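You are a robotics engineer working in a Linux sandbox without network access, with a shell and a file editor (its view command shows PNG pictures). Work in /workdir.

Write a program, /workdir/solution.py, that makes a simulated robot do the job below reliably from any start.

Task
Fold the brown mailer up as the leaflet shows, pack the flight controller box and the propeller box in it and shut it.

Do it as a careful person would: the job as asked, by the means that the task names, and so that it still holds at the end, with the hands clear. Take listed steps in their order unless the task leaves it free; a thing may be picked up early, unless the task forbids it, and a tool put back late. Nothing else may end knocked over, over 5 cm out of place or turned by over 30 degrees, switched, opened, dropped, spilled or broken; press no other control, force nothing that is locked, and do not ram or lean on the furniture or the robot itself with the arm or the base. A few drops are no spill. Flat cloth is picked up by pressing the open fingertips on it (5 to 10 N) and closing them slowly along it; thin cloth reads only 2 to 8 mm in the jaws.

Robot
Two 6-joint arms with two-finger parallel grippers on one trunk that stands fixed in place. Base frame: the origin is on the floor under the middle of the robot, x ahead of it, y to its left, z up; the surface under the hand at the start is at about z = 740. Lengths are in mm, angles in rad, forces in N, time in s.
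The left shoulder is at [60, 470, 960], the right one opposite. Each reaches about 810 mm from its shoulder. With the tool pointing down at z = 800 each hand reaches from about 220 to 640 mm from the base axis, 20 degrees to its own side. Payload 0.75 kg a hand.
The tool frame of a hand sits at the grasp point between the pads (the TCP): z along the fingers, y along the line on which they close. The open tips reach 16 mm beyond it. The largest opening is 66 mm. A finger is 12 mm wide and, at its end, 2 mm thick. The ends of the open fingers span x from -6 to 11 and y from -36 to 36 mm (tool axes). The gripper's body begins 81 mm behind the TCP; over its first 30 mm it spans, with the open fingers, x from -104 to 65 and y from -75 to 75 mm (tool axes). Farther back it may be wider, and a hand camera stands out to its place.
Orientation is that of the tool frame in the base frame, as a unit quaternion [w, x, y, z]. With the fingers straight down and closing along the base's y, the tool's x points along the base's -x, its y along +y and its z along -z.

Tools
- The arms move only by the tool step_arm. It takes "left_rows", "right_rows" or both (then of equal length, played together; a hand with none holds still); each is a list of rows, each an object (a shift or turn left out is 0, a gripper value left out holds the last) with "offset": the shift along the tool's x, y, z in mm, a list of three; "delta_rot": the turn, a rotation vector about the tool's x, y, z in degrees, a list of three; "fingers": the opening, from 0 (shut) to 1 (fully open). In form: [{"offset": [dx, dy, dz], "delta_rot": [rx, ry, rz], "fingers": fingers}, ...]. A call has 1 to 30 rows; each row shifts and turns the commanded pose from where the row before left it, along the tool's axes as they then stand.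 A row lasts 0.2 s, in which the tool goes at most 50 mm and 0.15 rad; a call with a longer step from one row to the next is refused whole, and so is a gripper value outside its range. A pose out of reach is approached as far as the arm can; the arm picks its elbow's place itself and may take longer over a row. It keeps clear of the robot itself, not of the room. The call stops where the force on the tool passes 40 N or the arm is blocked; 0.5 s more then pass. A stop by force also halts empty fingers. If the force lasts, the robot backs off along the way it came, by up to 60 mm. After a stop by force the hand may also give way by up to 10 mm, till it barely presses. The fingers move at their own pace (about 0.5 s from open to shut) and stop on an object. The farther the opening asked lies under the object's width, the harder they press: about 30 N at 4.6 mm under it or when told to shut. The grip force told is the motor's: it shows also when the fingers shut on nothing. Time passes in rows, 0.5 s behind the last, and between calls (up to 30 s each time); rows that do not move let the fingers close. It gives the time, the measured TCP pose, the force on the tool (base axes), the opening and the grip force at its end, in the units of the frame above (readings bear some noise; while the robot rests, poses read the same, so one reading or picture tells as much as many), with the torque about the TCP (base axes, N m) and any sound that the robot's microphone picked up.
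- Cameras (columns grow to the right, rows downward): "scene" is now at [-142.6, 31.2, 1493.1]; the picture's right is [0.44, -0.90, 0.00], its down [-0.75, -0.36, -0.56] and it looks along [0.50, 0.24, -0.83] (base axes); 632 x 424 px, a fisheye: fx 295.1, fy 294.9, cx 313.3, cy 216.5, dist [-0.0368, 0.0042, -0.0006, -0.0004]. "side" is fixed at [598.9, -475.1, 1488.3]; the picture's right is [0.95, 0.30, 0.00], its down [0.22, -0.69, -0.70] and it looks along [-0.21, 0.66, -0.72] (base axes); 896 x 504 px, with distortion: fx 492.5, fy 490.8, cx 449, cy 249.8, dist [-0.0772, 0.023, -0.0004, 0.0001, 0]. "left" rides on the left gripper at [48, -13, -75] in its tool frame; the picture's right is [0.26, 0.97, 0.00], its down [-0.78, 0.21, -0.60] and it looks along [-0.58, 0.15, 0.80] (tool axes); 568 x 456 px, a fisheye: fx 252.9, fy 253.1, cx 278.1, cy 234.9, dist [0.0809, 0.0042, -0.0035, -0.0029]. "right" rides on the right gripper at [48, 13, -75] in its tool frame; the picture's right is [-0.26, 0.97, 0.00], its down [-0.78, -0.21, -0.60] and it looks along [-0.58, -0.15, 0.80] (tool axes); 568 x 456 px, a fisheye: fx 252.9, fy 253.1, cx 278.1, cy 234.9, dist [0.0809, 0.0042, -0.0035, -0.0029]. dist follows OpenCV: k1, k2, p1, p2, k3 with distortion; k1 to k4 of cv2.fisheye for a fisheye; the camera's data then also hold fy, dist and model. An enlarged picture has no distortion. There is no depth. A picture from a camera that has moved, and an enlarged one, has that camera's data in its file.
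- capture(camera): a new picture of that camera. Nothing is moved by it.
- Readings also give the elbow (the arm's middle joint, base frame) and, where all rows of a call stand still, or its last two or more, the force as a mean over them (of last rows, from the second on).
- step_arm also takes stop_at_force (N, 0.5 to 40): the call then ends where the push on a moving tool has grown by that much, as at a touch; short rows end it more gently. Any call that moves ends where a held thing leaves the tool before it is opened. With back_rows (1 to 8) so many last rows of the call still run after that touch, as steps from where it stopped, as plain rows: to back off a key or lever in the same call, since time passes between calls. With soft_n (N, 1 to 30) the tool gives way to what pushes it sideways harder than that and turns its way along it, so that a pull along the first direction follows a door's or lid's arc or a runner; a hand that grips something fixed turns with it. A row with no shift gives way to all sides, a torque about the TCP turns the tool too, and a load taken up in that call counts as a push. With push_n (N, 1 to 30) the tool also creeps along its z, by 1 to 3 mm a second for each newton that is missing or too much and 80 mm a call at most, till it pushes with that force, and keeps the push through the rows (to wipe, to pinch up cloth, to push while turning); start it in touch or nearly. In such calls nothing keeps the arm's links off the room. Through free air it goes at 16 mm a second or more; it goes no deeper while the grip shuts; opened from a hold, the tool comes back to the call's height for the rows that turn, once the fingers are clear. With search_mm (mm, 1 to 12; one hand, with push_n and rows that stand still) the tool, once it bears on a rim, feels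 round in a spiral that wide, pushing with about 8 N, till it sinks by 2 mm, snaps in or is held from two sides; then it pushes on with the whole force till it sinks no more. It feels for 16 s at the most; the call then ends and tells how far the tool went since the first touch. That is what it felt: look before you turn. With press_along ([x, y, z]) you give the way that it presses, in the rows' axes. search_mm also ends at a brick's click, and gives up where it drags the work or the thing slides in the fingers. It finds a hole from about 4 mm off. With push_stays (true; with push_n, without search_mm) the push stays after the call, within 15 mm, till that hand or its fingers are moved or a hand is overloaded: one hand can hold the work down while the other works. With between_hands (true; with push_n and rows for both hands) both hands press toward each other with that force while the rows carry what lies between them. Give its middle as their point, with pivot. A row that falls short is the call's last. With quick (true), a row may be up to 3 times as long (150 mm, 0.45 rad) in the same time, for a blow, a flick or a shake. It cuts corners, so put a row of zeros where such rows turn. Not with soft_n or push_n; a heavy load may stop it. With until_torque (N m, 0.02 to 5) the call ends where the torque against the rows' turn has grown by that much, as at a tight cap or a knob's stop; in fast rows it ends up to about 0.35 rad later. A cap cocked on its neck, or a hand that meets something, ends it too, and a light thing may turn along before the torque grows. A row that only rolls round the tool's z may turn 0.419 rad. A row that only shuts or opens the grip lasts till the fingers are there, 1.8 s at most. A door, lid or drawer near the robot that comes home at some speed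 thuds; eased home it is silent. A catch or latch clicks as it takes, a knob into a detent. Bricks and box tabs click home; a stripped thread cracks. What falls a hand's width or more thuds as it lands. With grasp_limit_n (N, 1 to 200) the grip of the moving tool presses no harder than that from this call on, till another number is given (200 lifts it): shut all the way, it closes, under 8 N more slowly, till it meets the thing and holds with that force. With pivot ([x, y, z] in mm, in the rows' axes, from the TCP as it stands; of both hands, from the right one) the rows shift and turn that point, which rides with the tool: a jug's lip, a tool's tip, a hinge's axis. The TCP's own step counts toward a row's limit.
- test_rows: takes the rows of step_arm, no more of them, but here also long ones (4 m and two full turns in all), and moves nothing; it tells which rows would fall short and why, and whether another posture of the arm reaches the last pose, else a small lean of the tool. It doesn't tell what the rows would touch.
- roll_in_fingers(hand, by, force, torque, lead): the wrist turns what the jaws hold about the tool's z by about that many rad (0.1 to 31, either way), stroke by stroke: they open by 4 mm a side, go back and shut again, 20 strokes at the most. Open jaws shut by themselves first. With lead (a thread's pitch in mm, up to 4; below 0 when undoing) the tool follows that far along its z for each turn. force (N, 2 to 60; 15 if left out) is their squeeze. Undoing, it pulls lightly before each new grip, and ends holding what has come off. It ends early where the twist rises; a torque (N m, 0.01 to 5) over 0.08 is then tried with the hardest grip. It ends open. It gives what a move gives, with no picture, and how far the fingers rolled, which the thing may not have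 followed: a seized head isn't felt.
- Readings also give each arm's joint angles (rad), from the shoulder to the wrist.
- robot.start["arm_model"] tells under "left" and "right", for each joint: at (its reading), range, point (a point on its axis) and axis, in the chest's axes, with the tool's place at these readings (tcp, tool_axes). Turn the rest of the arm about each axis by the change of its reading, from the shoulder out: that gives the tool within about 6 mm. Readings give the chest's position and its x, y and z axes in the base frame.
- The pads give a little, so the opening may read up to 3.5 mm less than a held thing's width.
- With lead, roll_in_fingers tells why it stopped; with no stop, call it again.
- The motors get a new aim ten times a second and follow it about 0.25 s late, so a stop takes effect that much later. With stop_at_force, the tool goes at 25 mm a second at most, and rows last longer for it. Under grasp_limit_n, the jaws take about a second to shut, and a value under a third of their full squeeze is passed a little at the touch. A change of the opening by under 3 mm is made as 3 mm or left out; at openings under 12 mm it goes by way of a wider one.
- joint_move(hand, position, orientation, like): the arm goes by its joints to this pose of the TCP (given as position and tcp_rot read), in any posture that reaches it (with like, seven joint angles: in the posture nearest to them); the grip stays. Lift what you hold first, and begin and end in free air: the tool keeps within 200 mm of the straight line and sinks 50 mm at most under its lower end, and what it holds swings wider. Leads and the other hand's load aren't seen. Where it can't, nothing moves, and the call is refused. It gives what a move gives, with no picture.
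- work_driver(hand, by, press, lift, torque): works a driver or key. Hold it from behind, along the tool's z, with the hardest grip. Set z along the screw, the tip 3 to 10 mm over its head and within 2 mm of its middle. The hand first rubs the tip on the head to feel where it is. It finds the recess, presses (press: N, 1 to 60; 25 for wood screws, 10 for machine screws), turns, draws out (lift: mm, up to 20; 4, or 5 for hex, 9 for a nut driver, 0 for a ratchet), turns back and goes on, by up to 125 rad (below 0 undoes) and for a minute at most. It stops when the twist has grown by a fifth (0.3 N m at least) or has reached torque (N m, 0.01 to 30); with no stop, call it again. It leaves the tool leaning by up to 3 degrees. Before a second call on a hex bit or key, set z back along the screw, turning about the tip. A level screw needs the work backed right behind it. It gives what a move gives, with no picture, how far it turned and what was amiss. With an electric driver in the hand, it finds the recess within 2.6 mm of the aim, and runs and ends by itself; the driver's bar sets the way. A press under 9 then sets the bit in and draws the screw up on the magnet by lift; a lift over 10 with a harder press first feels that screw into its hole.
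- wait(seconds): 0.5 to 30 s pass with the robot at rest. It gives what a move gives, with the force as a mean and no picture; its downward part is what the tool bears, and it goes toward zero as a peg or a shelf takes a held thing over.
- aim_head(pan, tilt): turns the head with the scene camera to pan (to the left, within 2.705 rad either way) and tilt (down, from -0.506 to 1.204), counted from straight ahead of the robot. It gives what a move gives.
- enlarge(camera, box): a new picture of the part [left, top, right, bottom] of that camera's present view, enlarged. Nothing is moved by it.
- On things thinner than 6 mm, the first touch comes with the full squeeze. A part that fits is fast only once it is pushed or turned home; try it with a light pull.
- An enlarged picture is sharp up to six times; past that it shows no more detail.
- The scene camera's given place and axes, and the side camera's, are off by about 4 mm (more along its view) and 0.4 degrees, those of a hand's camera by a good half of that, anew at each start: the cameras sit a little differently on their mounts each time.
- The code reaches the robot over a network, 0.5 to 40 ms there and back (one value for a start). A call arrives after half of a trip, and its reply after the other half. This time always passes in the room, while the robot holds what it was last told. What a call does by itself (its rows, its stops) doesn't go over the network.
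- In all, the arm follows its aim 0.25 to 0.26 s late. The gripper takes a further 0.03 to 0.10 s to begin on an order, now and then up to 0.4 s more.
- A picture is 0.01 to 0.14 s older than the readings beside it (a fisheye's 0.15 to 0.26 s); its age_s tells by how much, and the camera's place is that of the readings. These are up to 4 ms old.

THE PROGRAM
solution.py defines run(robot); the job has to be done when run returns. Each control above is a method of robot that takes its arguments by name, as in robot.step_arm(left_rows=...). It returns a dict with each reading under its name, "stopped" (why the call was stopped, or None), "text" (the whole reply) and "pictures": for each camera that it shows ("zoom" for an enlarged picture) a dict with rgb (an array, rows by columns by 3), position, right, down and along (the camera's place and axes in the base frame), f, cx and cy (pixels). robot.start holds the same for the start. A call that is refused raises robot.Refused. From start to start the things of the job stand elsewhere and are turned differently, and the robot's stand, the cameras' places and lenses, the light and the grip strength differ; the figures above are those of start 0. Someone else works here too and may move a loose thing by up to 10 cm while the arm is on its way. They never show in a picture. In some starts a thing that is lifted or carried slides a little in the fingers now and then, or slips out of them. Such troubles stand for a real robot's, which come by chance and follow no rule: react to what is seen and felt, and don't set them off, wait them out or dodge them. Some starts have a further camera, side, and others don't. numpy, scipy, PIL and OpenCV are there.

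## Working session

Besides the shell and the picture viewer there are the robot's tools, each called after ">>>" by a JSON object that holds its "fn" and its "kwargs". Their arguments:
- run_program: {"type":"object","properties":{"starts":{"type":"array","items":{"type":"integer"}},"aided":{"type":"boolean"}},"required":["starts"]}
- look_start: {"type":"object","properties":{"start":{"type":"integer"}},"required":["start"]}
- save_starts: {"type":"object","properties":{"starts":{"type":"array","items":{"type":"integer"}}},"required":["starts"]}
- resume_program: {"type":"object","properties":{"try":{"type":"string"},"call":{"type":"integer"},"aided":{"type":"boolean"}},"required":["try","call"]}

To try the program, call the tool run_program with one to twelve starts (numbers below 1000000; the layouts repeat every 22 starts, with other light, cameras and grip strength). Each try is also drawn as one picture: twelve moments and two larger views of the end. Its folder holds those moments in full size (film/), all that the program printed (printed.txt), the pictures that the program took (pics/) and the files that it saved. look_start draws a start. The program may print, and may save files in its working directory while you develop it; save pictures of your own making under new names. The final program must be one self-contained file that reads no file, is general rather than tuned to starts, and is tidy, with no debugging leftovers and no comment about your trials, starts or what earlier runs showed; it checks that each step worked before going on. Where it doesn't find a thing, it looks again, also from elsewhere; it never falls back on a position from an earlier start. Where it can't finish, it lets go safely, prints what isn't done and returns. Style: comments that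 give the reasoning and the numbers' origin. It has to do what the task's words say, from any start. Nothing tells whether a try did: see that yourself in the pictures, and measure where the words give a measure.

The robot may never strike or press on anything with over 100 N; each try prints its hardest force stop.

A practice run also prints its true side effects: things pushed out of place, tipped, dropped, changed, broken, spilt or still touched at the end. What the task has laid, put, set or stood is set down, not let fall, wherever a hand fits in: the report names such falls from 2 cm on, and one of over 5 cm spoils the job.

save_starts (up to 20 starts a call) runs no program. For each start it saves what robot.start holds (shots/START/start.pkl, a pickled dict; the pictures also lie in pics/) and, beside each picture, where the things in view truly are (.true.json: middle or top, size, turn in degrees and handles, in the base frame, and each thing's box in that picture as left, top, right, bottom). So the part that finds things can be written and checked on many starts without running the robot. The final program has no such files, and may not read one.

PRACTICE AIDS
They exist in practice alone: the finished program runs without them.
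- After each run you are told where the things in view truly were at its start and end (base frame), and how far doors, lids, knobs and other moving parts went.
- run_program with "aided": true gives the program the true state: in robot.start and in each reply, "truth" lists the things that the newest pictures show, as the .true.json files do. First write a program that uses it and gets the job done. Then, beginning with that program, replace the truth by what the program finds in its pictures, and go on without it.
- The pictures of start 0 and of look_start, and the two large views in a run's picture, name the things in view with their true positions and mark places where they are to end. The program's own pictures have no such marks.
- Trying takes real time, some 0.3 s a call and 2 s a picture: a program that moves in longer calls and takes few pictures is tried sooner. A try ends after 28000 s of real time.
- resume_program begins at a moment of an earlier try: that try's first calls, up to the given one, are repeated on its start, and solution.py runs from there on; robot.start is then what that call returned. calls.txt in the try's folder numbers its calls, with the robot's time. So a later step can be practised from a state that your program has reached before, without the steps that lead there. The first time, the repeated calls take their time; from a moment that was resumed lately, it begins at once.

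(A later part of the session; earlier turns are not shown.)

```bash
cd /workdir && cat src/e_work.py src/f_pack.py
```

```text
# ---------------------------------------------------------------------------------------------
# Working on the mailer. Places are given in its frame and written for the right hand; the left
# hand mirrors them. A stance is (azimuth, lean, spin) as in attitude().
# ---------------------------------------------------------------------------------------------
# Both hands reach all of the blank here, and it stays on the table and clear of the battery packs.
HOME = Mailer(372, 84, -90)
TRAY_HOME = Mailer(373, 68, -90)            # the tray is narrower, and the right hand has to reach into it
AWAY = (400, -50, 240), (-30, 10, -90)      # where a hand waits, out of the head camera's view
LOOKOUT = (200, -20, 200), (0, 25, -90)      # from here a hand's camera sees all of the mailer
BESIDE = (235, 0, 120)                      # here a hand can turn any way without touching the standing lid
# Poses from which the hand cameras see the blank with all joints of the wrist turned differently.
SURVEY = (((150, 0, 120), (-30, 5, 0)), ((110, -10, 65), (-20, 35, 85)), ((130, 60, 90), (10, 30, 40)),
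          ((120, 20, 75), (-70, 25, -90)), ((110, 40, 70), (15, 48, -100)), ((110, 90, 80), (-35, 25, -150)))
ON_SIDE_PANEL, ASTRIDE_WALL = (0, 20, -90), (-86, 22, -85)      # stances that clear the standing walls and lid
# Places on the blank, well inside a panel, where a fingertip can press.
PRESS_SPOTS = np.array([(side * x, y, 0.0) for side in (-1, 1) for x, y in (
    (125, -25), (125, 0), (125, 25), (192, 0), (60, 0), (0, -85), (60, -88), (0, 88), (60, 88), (0, 170), (50, 170))])


class Worker:
    def __init__(self, hands, eyes):
        self.hands, self.eyes = hands, eyes
        self.left, self.right = self.arms = hands.left, hands.right
        self.short = 0.0                    # how far short of HOME the flat blank has to stay
        self.ahead = 0.0                    # how far beyond HOME the present step needs the mailer
        self.locked = []                    # the arms on whose side the wall has clicked home

    @property
    def mailer(self):
        return self.eyes.mailer

    def at(self, arm, place, stance, gap=0.0, force=(0, 0, 0), finger=0, frame=None):
        """A waypoint. With finger = +1 or -1, place is that of the fingertip on that side of the tool's
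        y axis, not of the middle between the two."""
        mirror = vec(arm.side, 1, 1)
        axes = attitude(*stance) if isinstance(stance, tuple) else stance
        place = np.array(place, float) - finger * axes[:, 1] * gap / 2
        axes = mirror[:, None] * axes * vec(1, arm.side, 1)
        return (frame or self.mailer).pose(place * mirror, axes, gap, np.array(force, float) * mirror)

    def tip(self, arm, finger=0):
        """Where the hand, or one fingertip, truly is, in the terms of at()."""
        place, axes = self.hands.where(arm)
        mirror = vec(arm.side, 1, 1)
        return self.mailer.local(place + finger * arm.side * axes[:, 1] * self.hands.gap(arm) / 2) * mirror

    def go(self, arm, path, step=32.0, free=False):
        return self.hands.move({arm: path}, step, trim=[arm] if free else [])

    def stance_now(self, arm):
        """The tool axes that the hand was last told, in the terms of at()."""
        return vec(arm.side, 1, 1)[:, None] * (self.mailer.axes.T @ arm.true_pose(arm.q)[1]) * vec(1, arm.side, 1)

    def leave(self, arm, *places):
        """Draw the hand back by way of these places to its own side, without turning it."""
        axes, gap = self.stance_now(arm), self.hands.gap(arm)
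        self.go(arm, [self.at(arm, place, axes, gap) for place in (*places, BESIDE)], 24, free=True)

    def come(self, arm, stance, gap, *places):
        """Turn the hand while it is beside the mailer, then bring it in by way of these places."""
        self.go(arm, [self.at(arm, place, stance, gap) for place in (BESIDE, *places)], 28, free=True)

    def go_away(self, *arms):
        self.hands.move({arm: [self.at(arm, *AWAY, OPEN, frame=HOME)] for arm in arms}, trim=arms)

    def draw_back(self):
        """After a snag the hands let go of the card, back out along their fingers and go aside."""
        for arm in sorted(self.arms, key=lambda arm: -arm.force[2]) if self.mailer else ():     # a holding hand goes last
            (place, axes), gap = self.hands.where(arm), min(OPEN, self.hands.gap(arm) + 8)
            if self.tip(arm)[0] > 300:
                continue
            way = [Pose(place - back * axes[:, 2] + 0.2 * back * Z, axes, gap) for back in (0, 10, 40, 70, 95)]
            for _ in range(3):
                try:
                    self.go(arm, [pose for pose in way if arm.reaches(pose)] or way, 10)
                    self.go(arm, [Pose(*self.hands.where(arm))], free=True)
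                    self.go(arm, [self.at(arm, (*BESIDE[:2], max(BESIDE[2], self.tip(arm)[2])), AWAY[1], gap)], 20, free=True)
                    break
                except Snag:
                    way = way[2:] or way
        self.go_away(*self.arms)

    def look(self, expected=None):
        """Look at the mailer with the head camera, and if need be again with the hands away or from a hand."""
        for elsewhere in (None, None, self.right, self.left):
            try:
                if elsewhere:
                    self.go(elsewhere, [self.at(elsewhere, *LOOKOUT, OPEN, frame=HOME)], free=True)
                    self.hands.wait(0.6)
                self.eyes.look(expected, elsewhere and self.eyes.hand_view(elsewhere))
                return
            except Snag:
                self.go_away(*self.arms)
        raise Trouble("the mailer is no longer seen")

    def attempt(self, what, step, expected):
        """Take a step and look at the creases that it works on."""
        trace("--", what)
        self.align()
        try:
            expected = step() or expected
        except Snag as snag:
            print(f"{what}: {snag}")
            trace("SNAG", snag)
            check("snag")
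            self.draw_back()
        self.look(expected)

    def persist(self, what, step, expected, done, tries=5):
        """Take a step again until it is seen to be done."""
        for _ in range(tries):
            if not done(self.mailer.angles):
                self.attempt(what, step, expected)
        if not done(self.mailer.angles):
            raise Trouble(f"{what} did not work in {tries} tries")

    def survey(self):
        """Find the blank and calibrate both arms on it."""
        for _ in range(3):
            self.go_away(*self.arms)
            if not self.eyes.find_blank():
                continue
            views = [self.eyes.head_view(self.mailer.origin + self.mailer.axes @ vec(0, 70, 0), 250)]
            for place, stance in SURVEY:
                self.hands.move({arm: [self.at(arm, place, stance, OPEN, frame=HOME)] for arm in self.arms},
                                trim=self.arms)
                self.hands.wait(0.6)        # the arm settles, and a picture is up to 0.26 s old
                views += [self.eyes.hand_view(arm) for arm in self.arms]
            if self.eyes.calibrate(views):
                return
        raise Trouble("the flat mailer was not found")

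    def align(self):
        """Bring the mailer home. The blank slides to within a few mm; the tray is dragged less exactly."""
        near, square = (15, 7) if self.locked else (9, 3)
        home = TRAY_HOME if len(self.locked) == 2 else HOME
        for _ in range(9):
            start, angles = self.mailer, self.mailer.angles
            flat = angles["back"] < 20
            shift = home.origin + (-self.short if flat else self.ahead) * X - start.origin
            swing = wrap(home.heading - start.heading)
            trace("align", shift, swing)
            if np.linalg.norm(shift) < near and abs(swing) < square:
                return
            if angles["flap"] > 20 or not self.locked and max(angles["left outer"], angles["right outer"]) > 10:
                return                      # there is nothing to take it by
            part = shift * 90 / max(90, np.linalg.norm(shift)), np.clip(swing, -30, 30)
            try:
                if self.locked:
                    self.drag(self.locked[0], *part)
                else:
                    self.slide(*part)
            except Snag as snag:
                print(f"moving the mailer: {snag}")
                trace("SNAG", snag)
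                self.draw_back()
            self.go_away(*self.arms)
            self.look()
            stuck = (start.origin + shift - self.mailer.origin)[0] > 6
            if flat and stuck and np.linalg.norm(shift) < 40 and abs(swing) < 10:   # the flap has met the leaflet's stand
                self.short = min(30, HOME.origin[0] - self.mailer.origin[0])
        if np.linalg.norm(shift) > 30 or abs(swing) > 10:
            raise Trouble("the mailer does not slide into reach")

    def slide(self, shift, swing):
        """Rubber grips card better than card grips the table, so the blank follows two fingertips that press
        on it far apart. Once a wall stands they press on the side panels."""
        start, left, right = self.mailer, self.left, self.right
        flat = start.angles["back"] < 20

        def carried(spot, share):
            return start.origin + share * shift + spot @ about(Z, start.heading + share * swing).T

        def footing(arm):
            """A spot to press on, and the tool's axes, that are within easy reach all the way."""
            wish = vec(385, 105 - 140 * arm.side, TABLE)
            nearest = sorted(PRESS_SPOTS, key=lambda spot: np.linalg.norm(carried(spot, 0.5) - wish))
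            for spot in nearest[:3] if flat else [145 * arm.side * X]:
                for lean in (28, 18, 8) if flat else (20, 35, 48):
                    axes = attitude(-120 * arm.side, lean, 180) if flat else self.at(arm, Z, (0, lean, -90)).axes
                    if all(arm.reaches(Pose(carried(spot, share) + height * Z, axes), 0.1)
                           for share in (0, 0.5, 1) for height in (0, 80)):
                        return spot, axes
            raise Snag(f"the {arm.name} hand finds nothing to press on")

        footings = {arm: footing(arm) for arm in self.arms}

        def poses(share, height, lead=dict.fromkeys(self.arms, 0), rows=1):
            return {arm: [Pose(carried(spot, share) + height * Z + lead[arm], axes, 0)] * rows
                    for arm, (spot, axes) in footings.items()}

        def behind(share):
            return {arm: (path[0].place - self.hands.where(arm)[0]) * (X + Y) for arm, path in poses(share, 0).items()}

        if not flat:
            self.hands.move({arm: [self.at(arm, BESIDE, ON_SIDE_PANEL)] for arm in self.arms}, trim=self.arms)
        self.hands.move(poses(0, 60))
        self.hands.move(poses(0, 10), 16, trim=self.arms)
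        self.hands.move(poses(0, 10, rows=7), push_n=6)
        landed, lead = behind(0), dict.fromkeys(self.arms, 0)
        self.hands.move(poses(0.5, 10), 4, push_n=6)
        # The soft arms trail by up to 25 mm. They are led on until they have made that up, but for what
        # would only stretch the card, and are eased before they lift.
        for _ in range(4):
            self.hands.move(poses(1, 10, lead, rows=2), 4, push_n=6)
            lag = {arm: now - landed[arm] for arm, now in behind(1).items()}
            across = unit(carried(footings[left][0], 1) - carried(footings[right][0], 1))
            lag = {arm: lag[arm] + arm.side * across * (across @ (lag[left] - lag[right])) / 2 for arm in lag}
            trace("lag", lag[left], lag[right])
            lead = {arm: np.clip(lead[arm] + lag[arm], -35, 35) for arm in lag}
            in_reach = all(arm.reaches(path[0], 0.03) for arm, path in poses(1, 10, lead).items())
            if max(map(np.linalg.norm, lag.values())) < 2.5 or not in_reach:
                break
        self.hands.move(poses(1, 10), 8, push_n=6)
        self.hands.move(poses(1, 80), 12, trim=self.arms)
        self.eyes.mailer = Mailer(*(start.origin + shift)[:2], start.heading + swing, start.angles)

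    def drag(self, arm, shift, swing):
        """Take the mailer by a locked side wall and draw it over the table."""
        start, grip, stance = self.mailer, (EAR_X, -10, 42), (-90, 22, -90)
        self.come(arm, stance, 40, (150, -10, 100), (EAR_X, -10, 90))
        self.go(arm, [self.at(arm, grip, stance, 40)], 10)
        self.hands.move({arm: [self.at(arm, grip, stance)] * 6}, grasp_limit_n=30)
        self.eyes.mailer = Mailer(*(start.origin + shift)[:2], start.heading + swing, start.angles)
        self.go(arm, [self.at(arm, grip, stance)], 5)
        self.go(arm, [self.at(arm, grip, stance, 40)] * 4)
        self.leave(arm, (EAR_X, -10, 90), (150, -10, 100))

    def hold(self, arm, x, y, stance, gap=0, newtons=18, level=CARD):
        """Press the card down with the fingertips, which hover 10 mm over the spot."""
        self.go(arm, [self.at(arm, (x, y, level + 1), stance, gap, (0, 0, -8))], 5)
        touch = self.tip(arm)
        trace("hold", touch)
        if abs(touch[2] - level - 1) > 5:
            raise Snag("the holding hand did not come down on the card")
        self.go(arm, [self.at(arm, touch, stance, gap, -newtons * Z)])


GRIP_HEIGHT = 6.0                           # fingertips above a box's underside
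LOW, HIGH = 38, 88                          # fingertips while a box passes over the table, and over the tray's wall
PACKING_LEAN = 14                           # toward the front, which keeps the hand's camera off the lid
# The hand as blocks (corner, opposite corner) in tool axes from the fingertips: rail, motor and two cameras.
BULK = np.array([[(-24, -76, -115), (14, 76, -90)], [(-42, -30, -230), (30, 30, -115)],
                 [(-118, -21, -156), (-40, 21, -112)], [(36, -27, -112), (65, 27, -85)]], float)
TRUNK_X = 200                               # the robot keeps a low hand at least this far ahead of its middle


class Packer(Folder):
    """Moves the two boxes: out of the blank's way at first, and into the tray later."""

    def __init__(self, hands, eyes):
        super().__init__(hands, eyes)
        # Parked (x, y, heading), a box is clear of the blank at HOME and of the hands that fold it. The
        # berths in the tray leave room for a finger between the boxes and for the wings beside them.
        self.boxes = {self.right: Box("flight controller box", 68, 52, 2, (567, -125, 0), (28, 2)),
                      self.left: Box("propeller box", 92, 40, 1, (400, 505, 56), (33, 3))}

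    def in_tray(self, place):
        return self.mailer.angles["left outer"] > 45 and np.all(np.abs(self.mailer.local(place)[:2]) < (SIDE_X, WALL_Y))

    def holds(self, arm):
        """The pads give, so the opening reads a little less than the box's width."""
        return abs(self.hands.gap(arm) - self.boxes[arm].size[1] + 1) < 3.5 and self.hands.grip(arm) > 4

    def glance(self, arm, place, reach):
        """Look for this hand's box near a place with the hand's own camera."""
        self.hands.wait(0.6)
        view = self.eyes.hand_view(arm)
        keep(view.picture["rgb"])
        return self.boxes[arm].find(view, place, (reach, reach))

    def seek(self, arm):
        """Find this hand's box: with the head camera on its half of the table, else with the hand's."""
        box, middle = self.boxes[arm], HOME.origin + vec(70, -220 * arm.side, 0)
        self.go_away(*self.arms)
        if box.find(self.eyes.head_view(middle, 340), middle, (220, 310)):
            return
        for place, below in (((170, -40, 190), (20, 0, 0)), ((250, 100, 150), (250, 130, 0)), ((380, 0, 150), (380, 20, 0))):
            self.go(arm, [self.at(arm, place, (-60, PACKING_LEAN, 120), OPEN, frame=HOME)], free=True)
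            if self.glance(arm, self.at(arm, below, (0, 0, 0), frame=HOME).place, 170):
                return self.go_away(arm)
        raise Trouble(f"the {box.name} is not seen")

    def room_for(self, arm, place, axes, gap):
        """Whether the hand can come straight down on this place without touching the card or the robot."""
        card = np.vstack([RIMS[name][0] @ rotation.T + shift for name, (rotation, shift) in self.mailer.panel_frames().items()])
        card = card[card[:, 2] > TABLE + 8]
        fingers = [[(-7 - d / 2.7, -gap / 2 - 3 - d / 2.4, -d), (6 + d / 3.7, gap / 2 + 3 + d / 2.4, 10 - d)] for d in range(10, 70, 10)]
        blocks = np.vstack([BULK + np.array([[-4], [4]]), fingers])
        for height in range(0, 120, 10):
            seen = ((card - place - height * Z) @ axes)[:, None]
            touching = np.all((seen > blocks[:, 0]) & (seen < blocks[:, 1]), axis=2).any()
            if touching or not arm.reaches(Pose(place + height * Z, axes), 0.05):
                return False
        return place[0] + np.minimum(BULK[:, 0] * axes[0], BULK[:, 1] * axes[0]).sum(axis=1).min() > TRUNK_X - 15

    def pick(self, arm, leans):
        """Take the box by its long sides. The hand leans along it, so that the pads lie flat. Returns the lean."""
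        box = self.boxes[arm]
        inside = self.in_tray(box.place)
        gap = box.size[1] + 12 if inside else OPEN

        def pose(height, gap=gap):
            return Pose(vec(*box.place[:2], TABLE + CARD * inside + height), attitude(end + 180, lean, end), gap)

        for _ in range(4):                  # until the box lies still under the hand
            ways = [(lean, end) for lean in leans for end in box.heading + vec(0, 180)
                    if self.room_for(arm, box.place + GRIP_HEIGHT * Z, attitude(end + 180, lean, end), gap)]
            if not ways:
                raise Snag(f"there is no room to grasp the {box.name}")
            lean, end = max(ways, key=lambda way: (way[0] == ways[0][0], cos(way[1] - box.parking[2])))
            place = box.place
            if inside:
                self.come(arm, (-90, PACKING_LEAN, 90), gap, (170, -15, 115))
            self.go(arm, [pose(115), pose(80)], free=True)
            if not self.glance(arm, place, 40):
                self.draw_back()
                self.seek(arm)
            elif np.linalg.norm(box.place - place) < 12 and abs(sin(box.heading - end)) < 0.2:
                end += wrap(2 * (box.heading - end)) / 2
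                break
        else:
            raise Snag(f"the {box.name} is not where it was seen")
        self.go(arm, [pose(80), pose(28)], 16, free=True)
        self.hands.move({arm: [pose(GRIP_HEIGHT)]}, 7)
        trace("pick", self.hands.where(arm)[0] - box.place, lean, end)
        if self.hands.where(arm)[0][2] > pose(GRIP_HEIGHT + 7).place[2]:
            raise Snag(f"a finger has come down on top of the {box.name}")
        self.hands.move({arm: [pose(GRIP_HEIGHT, 0)] * 6}, grasp_limit_n=20)
        self.carry(arm, [pose(HIGH if inside else LOW, 0)], 10)
        return lean

    def carry(self, arm, path, step):
        if self.holds(arm):
            self.hands.move({arm: path}, step, trim=[arm], again=0)
        trace("carry", self.hands.gap(arm), self.hands.grip(arm))
        if not self.holds(arm):
            raise Snag(f"the {self.boxes[arm].name} is not in the fingers")

    def set_down(self, arm, place, axes):
        """Lower the box until it bears on this place, let go of it and lift the hand."""
        gap = self.boxes[arm].size[1] + 8
        self.carry(arm, [Pose(place + (GRIP_HEIGHT + 18) * Z, axes, 0)], 10)
        self.go(arm, [Pose(place + GRIP_HEIGHT * Z, axes, 0, -2 * Z)], 4)
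        trace("down", self.hands.where(arm)[0] - place, self.hands.gap(arm))
        if self.hands.where(arm)[0][2] > place[2] + GRIP_HEIGHT + 12:
            raise Snag(f"the {self.boxes[arm].name} does not go down")
        self.hands.move({arm: [Pose(place + GRIP_HEIGHT * Z, axes, gap)] * 4}, grasp_limit_n=200)
        self.go(arm, [Pose(place + height * Z, axes, gap) for height in (30, 85)], 10, free=True)

    def take_to_parking(self, arm, lean):
        x, y, heading = self.boxes[arm].parking
        card = np.vstack(list(self.mailer.corners().values()))
        spots = [vec(x, y - arm.side * out, TABLE) for out in range(0, 30, 5)]
        place = next((spot for spot in spots if np.linalg.norm(card - spot, axis=1).min() > 50), spots[-1])
        axes = attitude(heading + 180, abs(lean), heading + 180 * (lean < 0))
        if self.tip(arm)[2] > LOW + 20:
            self.carry(arm, [self.at(arm, spot, self.stance_now(arm)) for spot in ((170, -10, HIGH), (235, 0, LOW))], 16)
        if self.mailer.angles["back"] > 20 and self.tip(arm)[0] < 230:      # round the standing lid's wing
            self.carry(arm, [self.at(arm, (240, self.tip(arm)[1], LOW), self.stance_now(arm))], 16)
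        self.carry(arm, [Pose(place + LOW * Z, axes, 0)], 20)
        self.set_down(arm, place, axes)

    def parked(self, arm):
        box = self.boxes[arm]
        return np.linalg.norm(box.place[:2] - box.parking[:2]) < 30 and abs(sin(box.heading - box.parking[2])) < 0.3

    def stowed(self, arm):
        """Whether the box lies in the tray where it is clear of the wing and the flap."""
        box, turned = self.boxes[arm], self.boxes[arm].heading - self.mailer.heading - 90
        x, y, _ = self.mailer.local(box.place) * vec(arm.side, 1, 1)
        return abs(x - box.berth[0]) < 12 and abs(sin(turned)) < 0.22 and -52 < y - box.size[0] / 2 < 59 - box.size[0]

    def take_to_tray(self, arm):
        box, stance = self.boxes[arm], (-90, PACKING_LEAN, 90)
        x, y = box.berth
        if self.tip(arm)[2] < LOW + 20:
            self.carry(arm, [self.at(arm, place, stance) for place in (
                (240, max(60, self.tip(arm)[1] - 80), LOW), (222, 30, LOW), (170, -10, LOW + 10), (155, -10, HIGH))], 20)
        self.carry(arm, [self.at(arm, place, stance) for place in ((x, -8, HIGH), (x, y, HIGH))], 20)
        # The box may have slid along between the fingers, and the long one has only 7 mm to spare at each end.
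        self.hands.wait(0.6)
        middle = self.hands.where(arm)[0] - GRIP_HEIGHT * Z
        share, place, _ = box.match(self.eyes.hand_view(arm), middle, vec(16, 16), 1, self.mailer.heading + vec(-90, 90))
        trace("in hand", share, self.mailer.axes.T @ (place - middle))
        y -= (place - middle) @ self.mailer.axes[:, 1] * (share > 0.5)
        berth = self.at(arm, (x, y, CARD), stance)
        self.carry(arm, [self.at(arm, (x, y, HIGH), stance)], 10)
        self.set_down(arm, berth.place, berth.axes)
        seen = self.glance(arm, berth.place, 30)
        trace("in tray", self.mailer.local(box.place), box.heading - self.mailer.heading)
        self.leave(arm, (x, -10, 95), (170, -15, 100))
        return seen and self.stowed(arm)

    def move_box(self, arm, into_tray=False):
        """Bring this hand's box to its parking place, or by way of that into the tray."""
        box, lean = self.boxes[arm], PACKING_LEAN
        for attempt in range(7):
            trace("--", box.name, into_tray, attempt)
            self.seek(arm)
            if self.parked(arm) and not into_tray:
                return
            try:
                self.look()
                if into_tray:
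                    self.align()
                straight = into_tray and (self.parked(arm) or self.in_tray(box.place) and attempt % 2)
                lean = self.pick(arm, (PACKING_LEAN,) if straight else (PACKING_LEAN, -14, 25, -25, 35))
                if not straight:
                    self.take_to_parking(arm, lean)
                elif self.take_to_tray(arm):
                    return
            except Snag as snag:
                print(f"moving the {box.name}: {snag}")
                trace("SNAG", snag)
                check("snag")
                self.put_back(arm, lean)
                self.draw_back()
        raise Trouble(f"the {box.name} could not be moved")

    def put_back(self, arm, lean):
        """A box that is still in the fingers after a snag is set down at its parking place."""
        for _ in range(3):
            if self.holds(arm):
                here, axes = self.hands.where(arm)
                try:
                    self.carry(arm, [Pose(vec(*here[:2], TABLE + (HIGH if self.tip(arm)[0] < 150 else LOW)), axes, 0)], 10)
                    self.take_to_parking(arm, lean)
                except Snag as snag:
                    print(f"putting the {self.boxes[arm].name} back: {snag}")

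    def make_room(self):
        """The flight controller box lies where the blank has to go, the other where the left hand has to."""
        self.move_box(self.right)
        self.look()
        self.align()
        for arm in self.arms:
            self.move_box(arm)

    def pack_both(self):
        for arm in self.boxes:
            self.move_box(arm, into_tray=True)
```

```bash
cd /workdir && cat src/d_eyes.py src/d_find.py
```

```text
# ---------------------------------------------------------------------------------------------
# Seeing. The mailer's outline is fitted to the edges in the pictures. While the blank lies flat it
# also serves as a target that calibrates the joints and the cameras' mounts.
# ---------------------------------------------------------------------------------------------
# Spread of the unknowns: per arm six joint zeros and the camera's mount (shift, turn), then the
# head camera's mount. The joint zeros make up the "2 to 6 degrees" of the robot's description.
ARM_SPREAD = np.r_[0.03, 0.01, 0.01, 0.07, 0.03, 0.07, [2.5] * 3, [0.003] * 3]
SETUP_SPREAD = np.r_[ARM_SPREAD, ARM_SPREAD, [5.0] * 3, [0.007] * 3]
PICTURE_SPREAD = np.r_[[0.3] * 3, [0.001] * 3]          # what is left unexplained in a single picture


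class View:
    """A picture with its lens, and the pose that its camera truly had."""

    def __init__(self, picture, arm=None, reading=None):
        self.picture, self.arm = picture, arm
        self.q = arm.read_joints(reading) if arm else None
        self.read_tool = arm.read_pose(reading) if arm else None
        self.rgb = gaussian_filter(picture["rgb"].astype(np.float32), (0.7, 0.7, 0))
        self.warmth = self.rgb[..., 0] - self.rgb[..., 2]      # the card is orange, the room grey
        self.light = self.rgb.mean(axis=2)
        self.columns = slice(24, 30) if arm is None else slice(0, 12) if arm.side < 0 else slice(12, 24)

    def locate(self, setup, slack=np.zeros(6)):
        """Set the camera's pose; returns how it moves (shift, turn) with each unknown of the setup."""
        told = self.picture
        place, axes = np.array(told["position"]), np.array([told["right"], told["down"], told["along"]]).T
        own = setup[self.columns]
        if self.arm is None:
            place, axes, moves = place + own[:3], turn(own[3:]) @ axes, np.eye(6)
        else:
            read_tip, read_tool = self.read_tool
            tip, tool, jacobian, _ = self.arm.chain(self.q + own[:6])
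            place = tip + tool @ (read_tool.T @ (place - read_tip) + own[6:9])
            axes = tool @ turn(own[9:]) @ read_tool.T @ axes
            jacobian[:3] += np.cross(jacobian[3:].T, place - tip).T
            moves = np.hstack([jacobian, np.kron(np.eye(2), tool)])
        self.place, self.axes = place + slack[:3], turn(slack[3:]) @ axes
        return moves

    def project(self, points):
        told = self.picture
        x, y, z = np.moveaxis((points - self.place) @ self.axes, -1, 0)
        if told.get("model") == "fisheye":
            radius = np.hypot(x, y) + 1e-9
            angle = np.arctan2(radius, z)
            scale = angle * np.polyval(np.r_[told["dist"][::-1], 1], angle ** 2) / radius
        else:
            scale = 1 / np.maximum(z, 1e-3)
        return np.stack([told["cx"] + told["f"] * x * scale,
                         told["cy"] + told.get("fy", told["f"]) * y * scale], axis=-1)

    def shows(self, pixels, border=4):
        height, width = self.light.shape
        return np.all((pixels > border) & (pixels < vec(width, height) - 1 - border), axis=-1)

    @staticmethod
    def sample(image, pixels):
        return map_coordinates(image, [pixels[..., 1], pixels[..., 0]], order=1, mode="nearest")

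    def from_above(self, corner, size, step):
        """The colours on a level plane as a map, rows along x and columns along y, from `corner` on."""
        cells = np.indices((int(size[0] / step), int(size[1] / step), 1))[..., 0]
        pixels = self.project(corner + step * np.moveaxis(cells, 0, -1))
        colours = np.dstack([self.sample(self.rgb[..., k], pixels) for k in range(3)])
        return colours * self.shows(pixels, 0)[..., None]


def inside(outline, points, margin=0.0):
    """Which points lie within the outline's convex hull, or up to `margin` outside it."""
    hull = cv2.convexHull(outline.astype(np.float32))[:, 0]
    sides = np.roll(hull, -1, axis=0) - hull
    normals = np.c_[sides[:, 1], -sides[:, 0]] / np.linalg.norm(sides, axis=1)[:, None]
    return (points @ normals.T - np.sum(hull * normals, axis=1)).max(axis=-1) < margin


def rim_points(panel, spacing=5.0):
    """Points along a panel's outline on the flat blank, with the direction out of the panel at each."""
    points, normals = [], []
    corners = panel.outline
    sense = np.sign(cv2.contourArea(corners.astype(np.float32), oriented=True))
    for a, b in zip(corners, np.roll(corners, -1, axis=0)):
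        count = int(np.linalg.norm(b - a) / spacing) if np.linalg.norm(b - a) > 8 else 0
        for share in (np.arange(count) + 0.5) / max(count, 1):
            points.append(vec(*(a + share * (b - a)), CARD / 2))
            normals.append(sense * np.cross(unit(vec(*(b - a), 0)), Z))
    return np.array(points), np.array(normals)


RIMS = {name: rim_points(panel) for name, panel in PANELS.items()}


def depth_of_card(frames, eye, points):
    """For the ray from the eye through each point: at what multiple of that way it first meets card."""
    nearest = np.full(len(points), np.inf)
    for name, (rotation, shift) in frames.items():
        start, rays = (eye - shift) @ rotation, (points - eye) @ rotation
        share = (CARD / 2 - start[2]) / (rays[:, 2] + 1e-12)
        hit = (share > 0) & inside(PANELS[name].outline, start[:2] + share[:, None] * rays[:, :2], 0.3)
        nearest = np.where(hit, np.minimum(nearest, share), nearest)
    return nearest


class Edges:
    """The parts of the mailer's outline that a view should show, and where the picture has them."""

    def __init__(self, mailer, view, names=PANELS):
        frames = mailer.panel_frames()
        owner, points, outward, across = [], [], [], []
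        for name in names:
            rotation, shift = frames[name]
            owner += [name] * len(RIMS[name][0])
            points.append(RIMS[name][0] @ rotation.T + shift)
            outward.append(RIMS[name][1] @ rotation.T)
            across.append(np.tile(rotation[:, 2], (len(points[-1]), 1)))
        points, outward, across = map(np.vstack, (points, outward, across))
        # Of the two corners of a card's edge, the one that lies farther out is its silhouette.
        sight = points - view.place
        distance = np.linalg.norm(sight, axis=1)
        out = np.cross(np.cross(outward, across), sight)
        out *= (np.sign(np.sum(out * outward, axis=1)) / np.linalg.norm(out, axis=1))[:, None]
        points = points + across * np.sign(np.sum(out * across, axis=1))[:, None] * CARD / 2
        # An edge shows if what lies just beyond it is the room, or other card well behind it.
        beyond = (depth_of_card(frames, view.place, points + 2.5 * out) - 1) * distance
        hidden = (depth_of_card(frames, view.place, points - 1.0 * out) - 1) * distance < -12
        pixels = view.project(points)
        keep = (beyond > 12) & ~hidden & view.shows(pixels)
        self.view, self.owner = view, np.array(owner)[keep]
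        self.points, self.pixels, self.on_card = points[keep], pixels[keep], np.isfinite(beyond[keep])
        along = view.project(self.points + np.cross(outward, across)[keep]) - self.pixels
        normals = np.c_[along[:, 1], -along[:, 0]] / np.linalg.norm(along, axis=1)[:, None]
        outwards = np.sum(normals * (view.project(self.points + out[keep]) - self.pixels), axis=1)
        self.normals, self.scale = normals * np.sign(outwards)[:, None], np.abs(outwards)   # px per mm

    def contrast(self, reach):
        """Edge strength across each edge point, every half pixel up to `reach` pixels either way, and
        whether the robot, which is nearly black, is in the way there."""
        steps = np.arange(-reach - 3, reach + 3.01, 0.5)
        probes = self.pixels[:, None] + steps[None, :, None] * self.normals[:, None]
        warmth, light = View.sample(self.view.warmth, probes), View.sample(self.view.light, probes)
        # Shade makes card darker but no less orange, so a shadow's edge is not taken for the outline.
        hue = warmth / (3 * light + 30)
        strength = (warmth[:, 4:-8] - warmth[:, 8:-4]) * (hue[:, 2:-10] - hue[:, 10:-2] > 0.04)
        strength[self.on_card] = 1.5 * np.abs(light[:, 4:-8] - light[:, 8:-4])[self.on_card]
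        dark = np.minimum(light[:, 12:], light[:, :-12]) < 45
        return steps[6:-6], strength * ~dark, dark

    def search(self, reach_mm):
        """The offset in pixels of the best edge near each point, and whether there is one."""
        reach = np.clip(reach_mm * self.scale, 2.5, 40)
        steps, strength, _ = self.contrast(int(np.ceil(reach.max(initial=3))))
        nearness = np.maximum(0, 1 - 0.35 * (steps / reach[:, None]) ** 2) * (np.abs(steps) <= reach[:, None])
        rows, best = np.arange(len(reach)), np.clip(np.argmax(strength * nearness, axis=1), 1, len(steps) - 2)
        before, peak, after = (strength[rows, best + k] for k in (-1, 0, 1))
        fine = np.clip((before - after) / np.minimum(before - 2 * peak + after, -1e-6), -2, 2) / 4
        return steps[best] + fine, (peak > 9) & (peak >= before) & (peak >= after)


def fit(mailer, views, setup, setup_weight, spread, reaches):
    """Least-squares fit of the mailer, and of the setup if its weight (inverse covariance) is given, to
    the edges in the views. spread is how far off each of x, y, heading and the creases may be at first.
    Returns the mailer, the setup, its new weight and the share of the outline that was found."""
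    start = np.r_[setup, mailer.origin[:2], mailer.heading, [mailer.angles[c] for c in CREASES],
                  np.zeros(6 * len(views))]
    first_slack = len(start) - 6 * len(views)
    prior = np.diag(np.r_[np.full(30, 1e-7), spread, np.tile(PICTURE_SPREAD, len(views))] ** -2.0)
    if setup_weight is not None:
        prior[:30, :30] = setup_weight
    state = start.copy()
    for reach in reaches:
        mailer = Mailer(*state[30:33], dict(zip(CREASES, state[33:first_slack])))
        frames, blocks, offsets, widths, tally = mailer.panel_frames(), [], [], [], []
        for k, view in enumerate(views):
            slack = slice(first_slack + 6 * k, first_slack + 6 * k + 6)
            moves = view.locate(state[:30], state[slack])
            edges = Edges(mailer, view)
            offset, found = edges.search(reach)
            # pull: how the edge moves across itself in the picture as its point moves in space
            pull = np.stack([np.sum((view.project(edges.points + 0.1 * axis) - edges.pixels) * edges.normals, axis=1)
                             for axis in (X, Y, Z)], axis=1) / 0.1
            block = np.zeros((len(pull), len(state)))
            block[:, slack] = -np.hstack([pull, np.cross(edges.points - view.place, pull)])
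            block[:, view.columns] = block[:, slack] @ moves
            block[:, 30:32] = pull[:, :2]
            block[:, 32] = np.radians(np.cross(edges.points - mailer.origin, pull)[:, 2])
            for column, crease in enumerate(CREASES, 33):
                rotation, shift = frames[crease]
                lever = edges.points - (rotation @ PANELS[crease].pivot + shift)
                swing = np.radians(np.cross(lever, pull) @ (rotation @ PANELS[crease].axis))
                block[:, column] = swing * np.isin(edges.owner, CARRIED[crease])
            blocks.append(block[found])
            offsets.append(offset[found])
            widths.append(np.maximum(0.6, reach * edges.scale[found] / 5))
            clear = ~edges.contrast(1)[2].any(axis=1) & ~edges.on_card
            tally.append((found & (np.abs(offset) < 1 + edges.scale))[clear])
        block, offset, width = np.vstack(blocks), np.concatenate(offsets), np.concatenate(widths)
        change = np.zeros(len(state))
        for _ in range(6):                  # Cauchy weights keep false edges from pulling
            weight = 1 / (width ** 2 + (offset - block @ change) ** 2) / 2
            normal = prior + (block.T * weight) @ block
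            change = np.linalg.solve(normal, prior @ (start - state) + block.T @ (weight * offset))
        state = state + change
    mailer = Mailer(*state[30:33], dict(zip(CREASES, state[33:first_slack])))
    tally = np.concatenate(tally)
    return mailer, state[:30], np.linalg.inv(np.linalg.inv(normal)[:30, :30]), tally.sum() / (len(tally) + 10)


MAP_CORNER, MAP_SIZE, MAP_STEP = vec(-150, -450, TABLE + CARD), (1150, 1250), 4.0


def warmth_map(view):
    """How orange the table looks from above, whatever the brightness, and where it is in sight."""
    colours = view.from_above(MAP_CORNER, MAP_SIZE, MAP_STEP)
    return (colours[..., 0] - colours[..., 2]) / (colours.sum(axis=2) + 30), colours.mean(axis=2) > 45


def spot(mailer, view, shades, headings):
    """A first guess at the mailer's place: where its silhouette best covers what is card-coloured."""
    (warmth, seen), (grey, orange), half = warmth_map(view), shades, 80
    card = (np.clip(2 * (warmth - grey) / (orange - grey) - 1, -1, 1) * seen).astype(np.float32)
    best = (-np.inf, None)
    for heading in headings:
        shape = np.zeros((2 * half + 1, 2 * half + 1), np.uint8)
        for corners in Mailer(*mailer.origin[:2], heading, mailer.angles).corners().values():
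            rays = corners - view.place
            cells = (view.place + rays * (MAP_CORNER[2] - view.place[2]) / rays[:, 2:] - mailer.origin) / MAP_STEP + half
            cv2.fillPoly(shape, [np.round(cells[:, 1::-1]).astype(np.int32)], 1)
        pattern = 2.0 * shape - cv2.dilate(shape, np.ones((13, 13)))
        score = cv2.matchTemplate(card, pattern.astype(np.float32), cv2.TM_CCORR)
        if score.max() > best[0]:
            cell = np.array(np.unravel_index(score.argmax(), score.shape))
            best = score.max(), Mailer(*(MAP_CORNER[:2] + MAP_STEP * (cell + half)), heading, mailer.angles)
    return best[1]


def scan(mailer, view, crease, angles):
    """Of these angles of one crease, the one at which the picture best shows the edges that go with it."""
    scores = []
    for angle in angles:
        edges = Edges(Mailer(*mailer.origin[:2], mailer.heading, mailer.angles | {crease: angle}), view)
        _, strength, dark = edges.contrast(2)
        scores.append(np.sum((np.minimum(strength.max(axis=1), 30) - 12) * ~dark.any(axis=1)))
    return angles[int(np.argmax(scores))]


class Eyes:
    """Takes pictures and keeps the calibration and the estimate of the mailer up to date."""

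    def __init__(self, hands):
        self.hands, self.robot = hands, hands.robot
        self.setup, self.weight = np.zeros(30), np.diag(SETUP_SPREAD ** -2.0)
        self.mailer = self.shades = None
        self.fixed = set()                  # the creases that can no longer move
        # The head stays turned this way, so that its camera's error stays the same.
        self.robot.aim_head(pan=0.2, tilt=0.95)
        hands.wait(1)
        self.wide = View(self.robot.capture(camera="scene")["pictures"]["scene"])

    def head_view(self, place, half):
        """An enlarged picture that reaches `half` mm to each side of a place."""
        self.wide.locate(self.setup)
        middle = self.wide.project(place)
        reach = half * self.wide.picture["f"] / np.linalg.norm(place - self.wide.place)
        size = self.wide.light.shape[::-1]
        box = np.r_[np.clip(middle - reach, 0, size), np.clip(middle + reach, 0, size)]
        view = View(self.robot.enlarge(camera="scene", box=[int(k) for k in box])["pictures"]["zoom"])
        view.locate(self.setup)
        return view

    def hand_view(self, arm):
        view = View(self.robot.capture(camera=arm.name)["pictures"][arm.name], arm, self.hands.reading)
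        view.locate(self.setup)
        return view

    def find_blank(self):
        """Look for the flat blank all over the work area. Returns whether its outline was seen."""
        view = self.head_view(vec(400, 150, TABLE), 370)
        # The light may have any cast, so the table's and the card's colour are taken from the work area.
        warmth, seen = (image[95:190, 60:250] for image in warmth_map(view))
        self.shades = np.percentile(warmth[seen], [25, 93])
        guess = spot(Mailer(370, 150, 0), view, self.shades, range(-180, 180, 3))
        self.mailer, _, _, share = fit(guess, [view], self.setup, self.weight,
                                       np.r_[20, 20, 5, np.full(len(CREASES), 0.01)], (12, 8, 5, 3, 2))
        self.mailer.angles = dict.fromkeys(CREASES, 0.0)
        return share > 0.35

    def calibrate(self, views):
        """Learn the setup from views of the flat blank. Returns whether they agreed with each other."""
        mailer, setup, weight, share = fit(self.mailer, views, self.setup, self.weight,
                                           np.r_[8, 8, 2, np.full(len(CREASES), 0.01)],
                                           (25, 16, 10, 6, 4, 2.5, 2))
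        trace("calibrate", share, mailer.origin, mailer.heading, setup[:6] * 1e3, setup[12:18] * 1e3)
        if share > 0.55:
            self.mailer, self.setup, self.weight = Mailer(*mailer.origin[:2], mailer.heading), setup, weight
            self.hands.left.zero, self.hands.right.zero = setup[:6], setup[12:18]
        return share > 0.55

    def look(self, expected=None, view=None, within=180):
        """See where the mailer lies now, for it may have slid or been moved, and how far the creases
        that have just been worked on are from the angles expected of them: `within` so many degrees."""
        expected = expected or {}
        known = self.mailer
        guess = Mailer(*known.origin[:2], known.heading, known.angles | expected)
        middle, half = (vec(0, 70, 0), 320) if guess.angles["back"] < 20 else (vec(0, 20, 60), 250)
        view = view or self.head_view(known.origin + known.axes @ middle, half)
        angles = np.arange(-45.5, 125, 4)
        loose = {c: angles[abs(angles - expected[c]) < within] for c in expected}
        mailer, share = self.match(guess, view, loose)
        if share < 0.5 and expected:        # the step may have had no effect
            mailer, share = max((mailer, share), self.match(known, view, loose), key=lambda result: result[1])
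        trace("look", share, mailer.origin[:2], mailer.heading, ' '.join(f'{ab(c)}={a:.0f}' for c, a in mailer.angles.items() if abs(a) > 2.5), D.told())
        if share < 0.35:
            raise Snag("the mailer is not seen")
        self.mailer = mailer

    def match(self, guess, view, loose):
        """The best fit near the guess or anywhere else."""
        placed = spot(guess, view, self.shades, guess.heading + np.arange(-45, 46, 3))
        return max((self.refine(mailer, view, loose) for mailer in (guess, placed)), key=lambda result: result[1])

    def refine(self, guess, view, loose):
        """The fit near the guess, with the share of the outline that bears it out. loose maps creases to the
        angles that they may have; creases that were never worked stay flat."""
        slack = [15 if c in loose else 4 if guess.angles[c] and c not in self.fixed else 1e-6 for c in CREASES]
        rough = fit(guess, [view], self.setup, None, np.r_[20, 20, 5, np.full(len(CREASES), 1e-6)], (12, 8, 5))[0]
        mailer = Mailer(*rough.origin[:2], rough.heading, guess.angles)
        for crease, angles in loose.items():
            mailer.angles[crease] = scan(mailer, view, crease, angles)
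        mailer, _, _, share = fit(mailer, [view], self.setup, None, np.r_[20, 20, 5, slack], (5, 3, 2))
        mailer.angles = {c: a if guess.angles[c] or c in loose else 0.0 for c, a in mailer.angles.items()}
        return mailer, share

    def fix(self, angles):
        self.mailer.angles |= angles
        self.fixed |= set(angles)


class Box:
    """One of the things to pack. It is all of one colour, but for a white strip along its top."""

    def __init__(self, name, length, width, channel, parking, berth):
        self.name, self.size, self.channel = name, vec(length, width, 18), channel
        self.parking, self.berth = parking, berth
        self.place, self.heading = None, 0.0    # the middle of its underside, and where its length points

    def faces(self, place, heading, eye, strip):
        """The faces that are seen from the eye, less this share of the top, as corners in the base frame."""
        ring = np.array([(-1, -1, 0), (1, -1, 0), (1, 1, 0), (-1, 1, 0)]) / 2
        faces = [np.maximum(ring, (-1, strip - 0.5, 0)) + Z]
        faces += [np.array([a, b, b + Z, a + Z]) for a, b in zip(ring, np.roll(ring, -1, axis=0))]
        faces = [place + face * self.size @ about(Z, heading).T for face in faces]
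        return [f for f in faces if np.cross(f[1] - f[0], f[2] - f[1]) @ (eye - f[0]) > 0]

    def match(self, view, middle, reach, step, headings):
        """The pose within `reach` of `middle` that best covers what has the box's colour, with the share
        of the box that is seen there. Colour in a band around it counts against it, and a light strip for
        it. What the robot hides, or the card from the head camera, is left out."""
        half = int(75 / step)
        corner = middle + vec(*(-reach - half * step), self.size[2])
        colours = view.from_above(corner, 2 * (reach + half * step) + step, step)
        own, others = colours[..., self.channel], np.delete(colours, self.channel, axis=2).mean(axis=2)
        tinted = ((own - others) / (own + others + 20) > 0.17).astype(np.uint8)
        tinted = cv2.morphologyEx(tinted, cv2.MORPH_CLOSE, np.ones((int(11 / step) | 1,) * 2))    # the lettering
        hidden = (colours.max(axis=2) < 50) | (view.arm is None) & (colours[..., 0] > 1.6 * colours[..., 2])
        hidden = hidden.astype(np.uint8)
        for patch in cv2.findContours(tinted, cv2.RETR_EXTERNAL, cv2.CHAIN_APPROX_SIMPLE)[0]:
            cv2.fillConvexPoly(hidden, cv2.convexHull(patch), 1)        # glare bites pieces out of a patch
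        cover, light = np.where(tinted, 1, hidden - 1.0), np.log(colours.min(axis=2) + 40)

        def silhouette(heading, strip):
            shape = np.zeros((2 * half + 1,) * 2, np.uint8)
            for face in self.faces(middle, heading, view.place, strip):
                rays = face - view.place
                cells = (view.place + rays * (corner[2] - view.place[2]) / rays[:, 2:] - middle) / step + half
                cv2.fillConvexPoly(shape, np.round(16 * cells[:, 1::-1]).astype(np.int32), 1, shift=4)
            return shape

        def under(image, pattern):
            return cv2.matchTemplate(image.astype(np.float32), pattern.astype(np.float32), cv2.TM_CCORR)

        best = (-np.inf, 0, middle, 0)
        for heading in headings:
            whole, coloured = silhouette(heading, 0), silhouette(heading, 0.31)
            around, strip = cv2.dilate(whole, np.ones((int(24 / step) | 1,) * 2)), whole - coloured
            lighter = under(light, strip / strip.sum() - (around - whole) / (around - whole).sum())
            for shape, bonus in ((coloured, 0.3 * np.minimum(lighter, 0.6)), (whole, 0)):   # or lying on its face
                share = (under(cover, shape) - under(tinted, around - shape)) / shape.sum()
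                cell = np.unravel_index(np.argmax(share + bonus), share.shape)
                if (share + bonus)[cell] > best[0]:
                    best = (share + bonus)[cell], share[cell], middle + vec(*(step * np.array(cell) - reach), 0), heading
        return best[1:]

    def find(self, view, middle, reach):
        """Look for the box in a view, first roughly and then finely. Returns whether it was seen."""
        _, place, _ = self.match(view, middle, vec(*reach), 4, range(0, 360, 15))
        _, place, heading = self.match(view, place, vec(24, 24), 2, range(0, 360, 6))
        share, place, heading = self.match(view, place, vec(5, 5), 1, heading + np.arange(-6, 7))
        trace("box", self.name[:4], share, place, heading)
        if share > 0.5:
            self.place, self.heading = place, heading
        return share > 0.5
```

```bash
cd /workdir && cat dev/v.sh && cat dev/b.sh && cat dev/final.sh && ls runs | tail -50 | tr '\n' ' ' && diff <(cat bak/src_run054/f_fold.py) src/f_fold.py
```

```text
#!/bin/bash
# v.sh RUNDIR [from] [to]: compact log
sed -n "/${2:-.}/,/${3:-NEVER}/p" /workdir/runs/$1/log.txt | grep -v '^lag\|^carry\|^hold\|^box' | sed -E 's/ (L|R)(FE|BE|O)=(89|90)//g; s/ (L|R)(T=81|I=99)//g; s/front=(89|90) back=(89|90|91) //' | awk '/^look/{printf "%s", $0; next} /^      true/{sub(/^ +/," || "); printf "%s", $0; if ((getline)>0) {if ($0 ~ /^wing/) print " >> " $0; else if ($0 ~ /^look/) printf "\n%s", $0; else print "\n" $0}; next} {print}' | cut -c1-${4:-200}
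#!/bin/bash
# dev build: b.sh 'body of run'
cd /workdir; (cat src/[a-y]_*.py dev/h.py; echo; cat ${2:-/dev/null}; echo "WORKER = [c for c in list(globals().values()) if isinstance(c, type) and issubclass(c, Worker)][-1]"; echo "def run(robot):"; echo "    $1") > solution.py; python3 -m py_compile solution.py && date
#!/bin/bash
# final build: no dev hooks
cd /workdir; (cat src/_head.txt src/[a-z]_*.py) | grep -vE '^\s*(trace\(|check\(|keep\(|D\.)' > solution.py; python3 -m py_compile solution.py && grep -nE 'trace\(|check\(|keep\(|\bD\.' solution.py; wc -l solution.py; date
050_start0 050_start1 050_start12 050_start13 050_start14 050_start16 050_start19 050_start20 050_start3 050_start5 050_start7 050_start9 051_start12 052_start10 052_start11 052_start15 052_start17 052_start18 052_start2 052_start21 052_start27 052_start31 052_start4 052_start6 052_start8 053_start0 054_start10 054_start11 054_start17 054_start23 054_start33 054_start36 054_start38 054_start41 054_start42 054_start47 054_start56 054_start6 055_start100 055_start101 055_start102 055_start103 055_start104 055_start105 055_start106 055_start107 055_start108 055_start109 055_start110 055_start111 15c15
<              (-86, 20, 94), 56, [(170, 5, 100), (45, 5, 90)], (38, 34))
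---
>              (-86, 20, 94), 56, [(170, 5, 100), (45, 5, 90)], (44, 40))
294c294
<                          {outer: 45, inner: 50, top: 40}, lambda angles: arm in self.locked and angles[outer] > 80, tries=4)
---
>                          {outer: 45, inner: 50, top: 40}, lambda angles: arm in self.locked and angles[outer] > 80)
```

```bash
cd /workdir && for d in runs/054_start* runs/053_start* runs/052_start*; do echo -n "$d: "; grep -a -A40 -- "-- raising the back wall" $d/printed.txt | grep -a -E "^.*(look|SNAG)" | head -4 | cut -c1-170 | sed 's/^/\n    /' | tr -d '\r' | grep -v '^$' | head -3; done 2>/dev/null | head -60
```

```text
runs/054_start10: runs/054_start11: runs/054_start17: runs/054_start23: runs/054_start33: runs/054_start36: runs/054_start38: runs/054_start41: runs/054_start42: runs/054_start47: runs/054_start56: runs/054_start6: runs/053_start0: runs/052_start10: runs/052_start11: runs/052_start15: runs/052_start17: runs/052_start18: runs/052_start2: runs/052_start21: runs/052_start27: runs/052_start31: runs/052_start4: runs/052_start6: runs/052_start8: 
```

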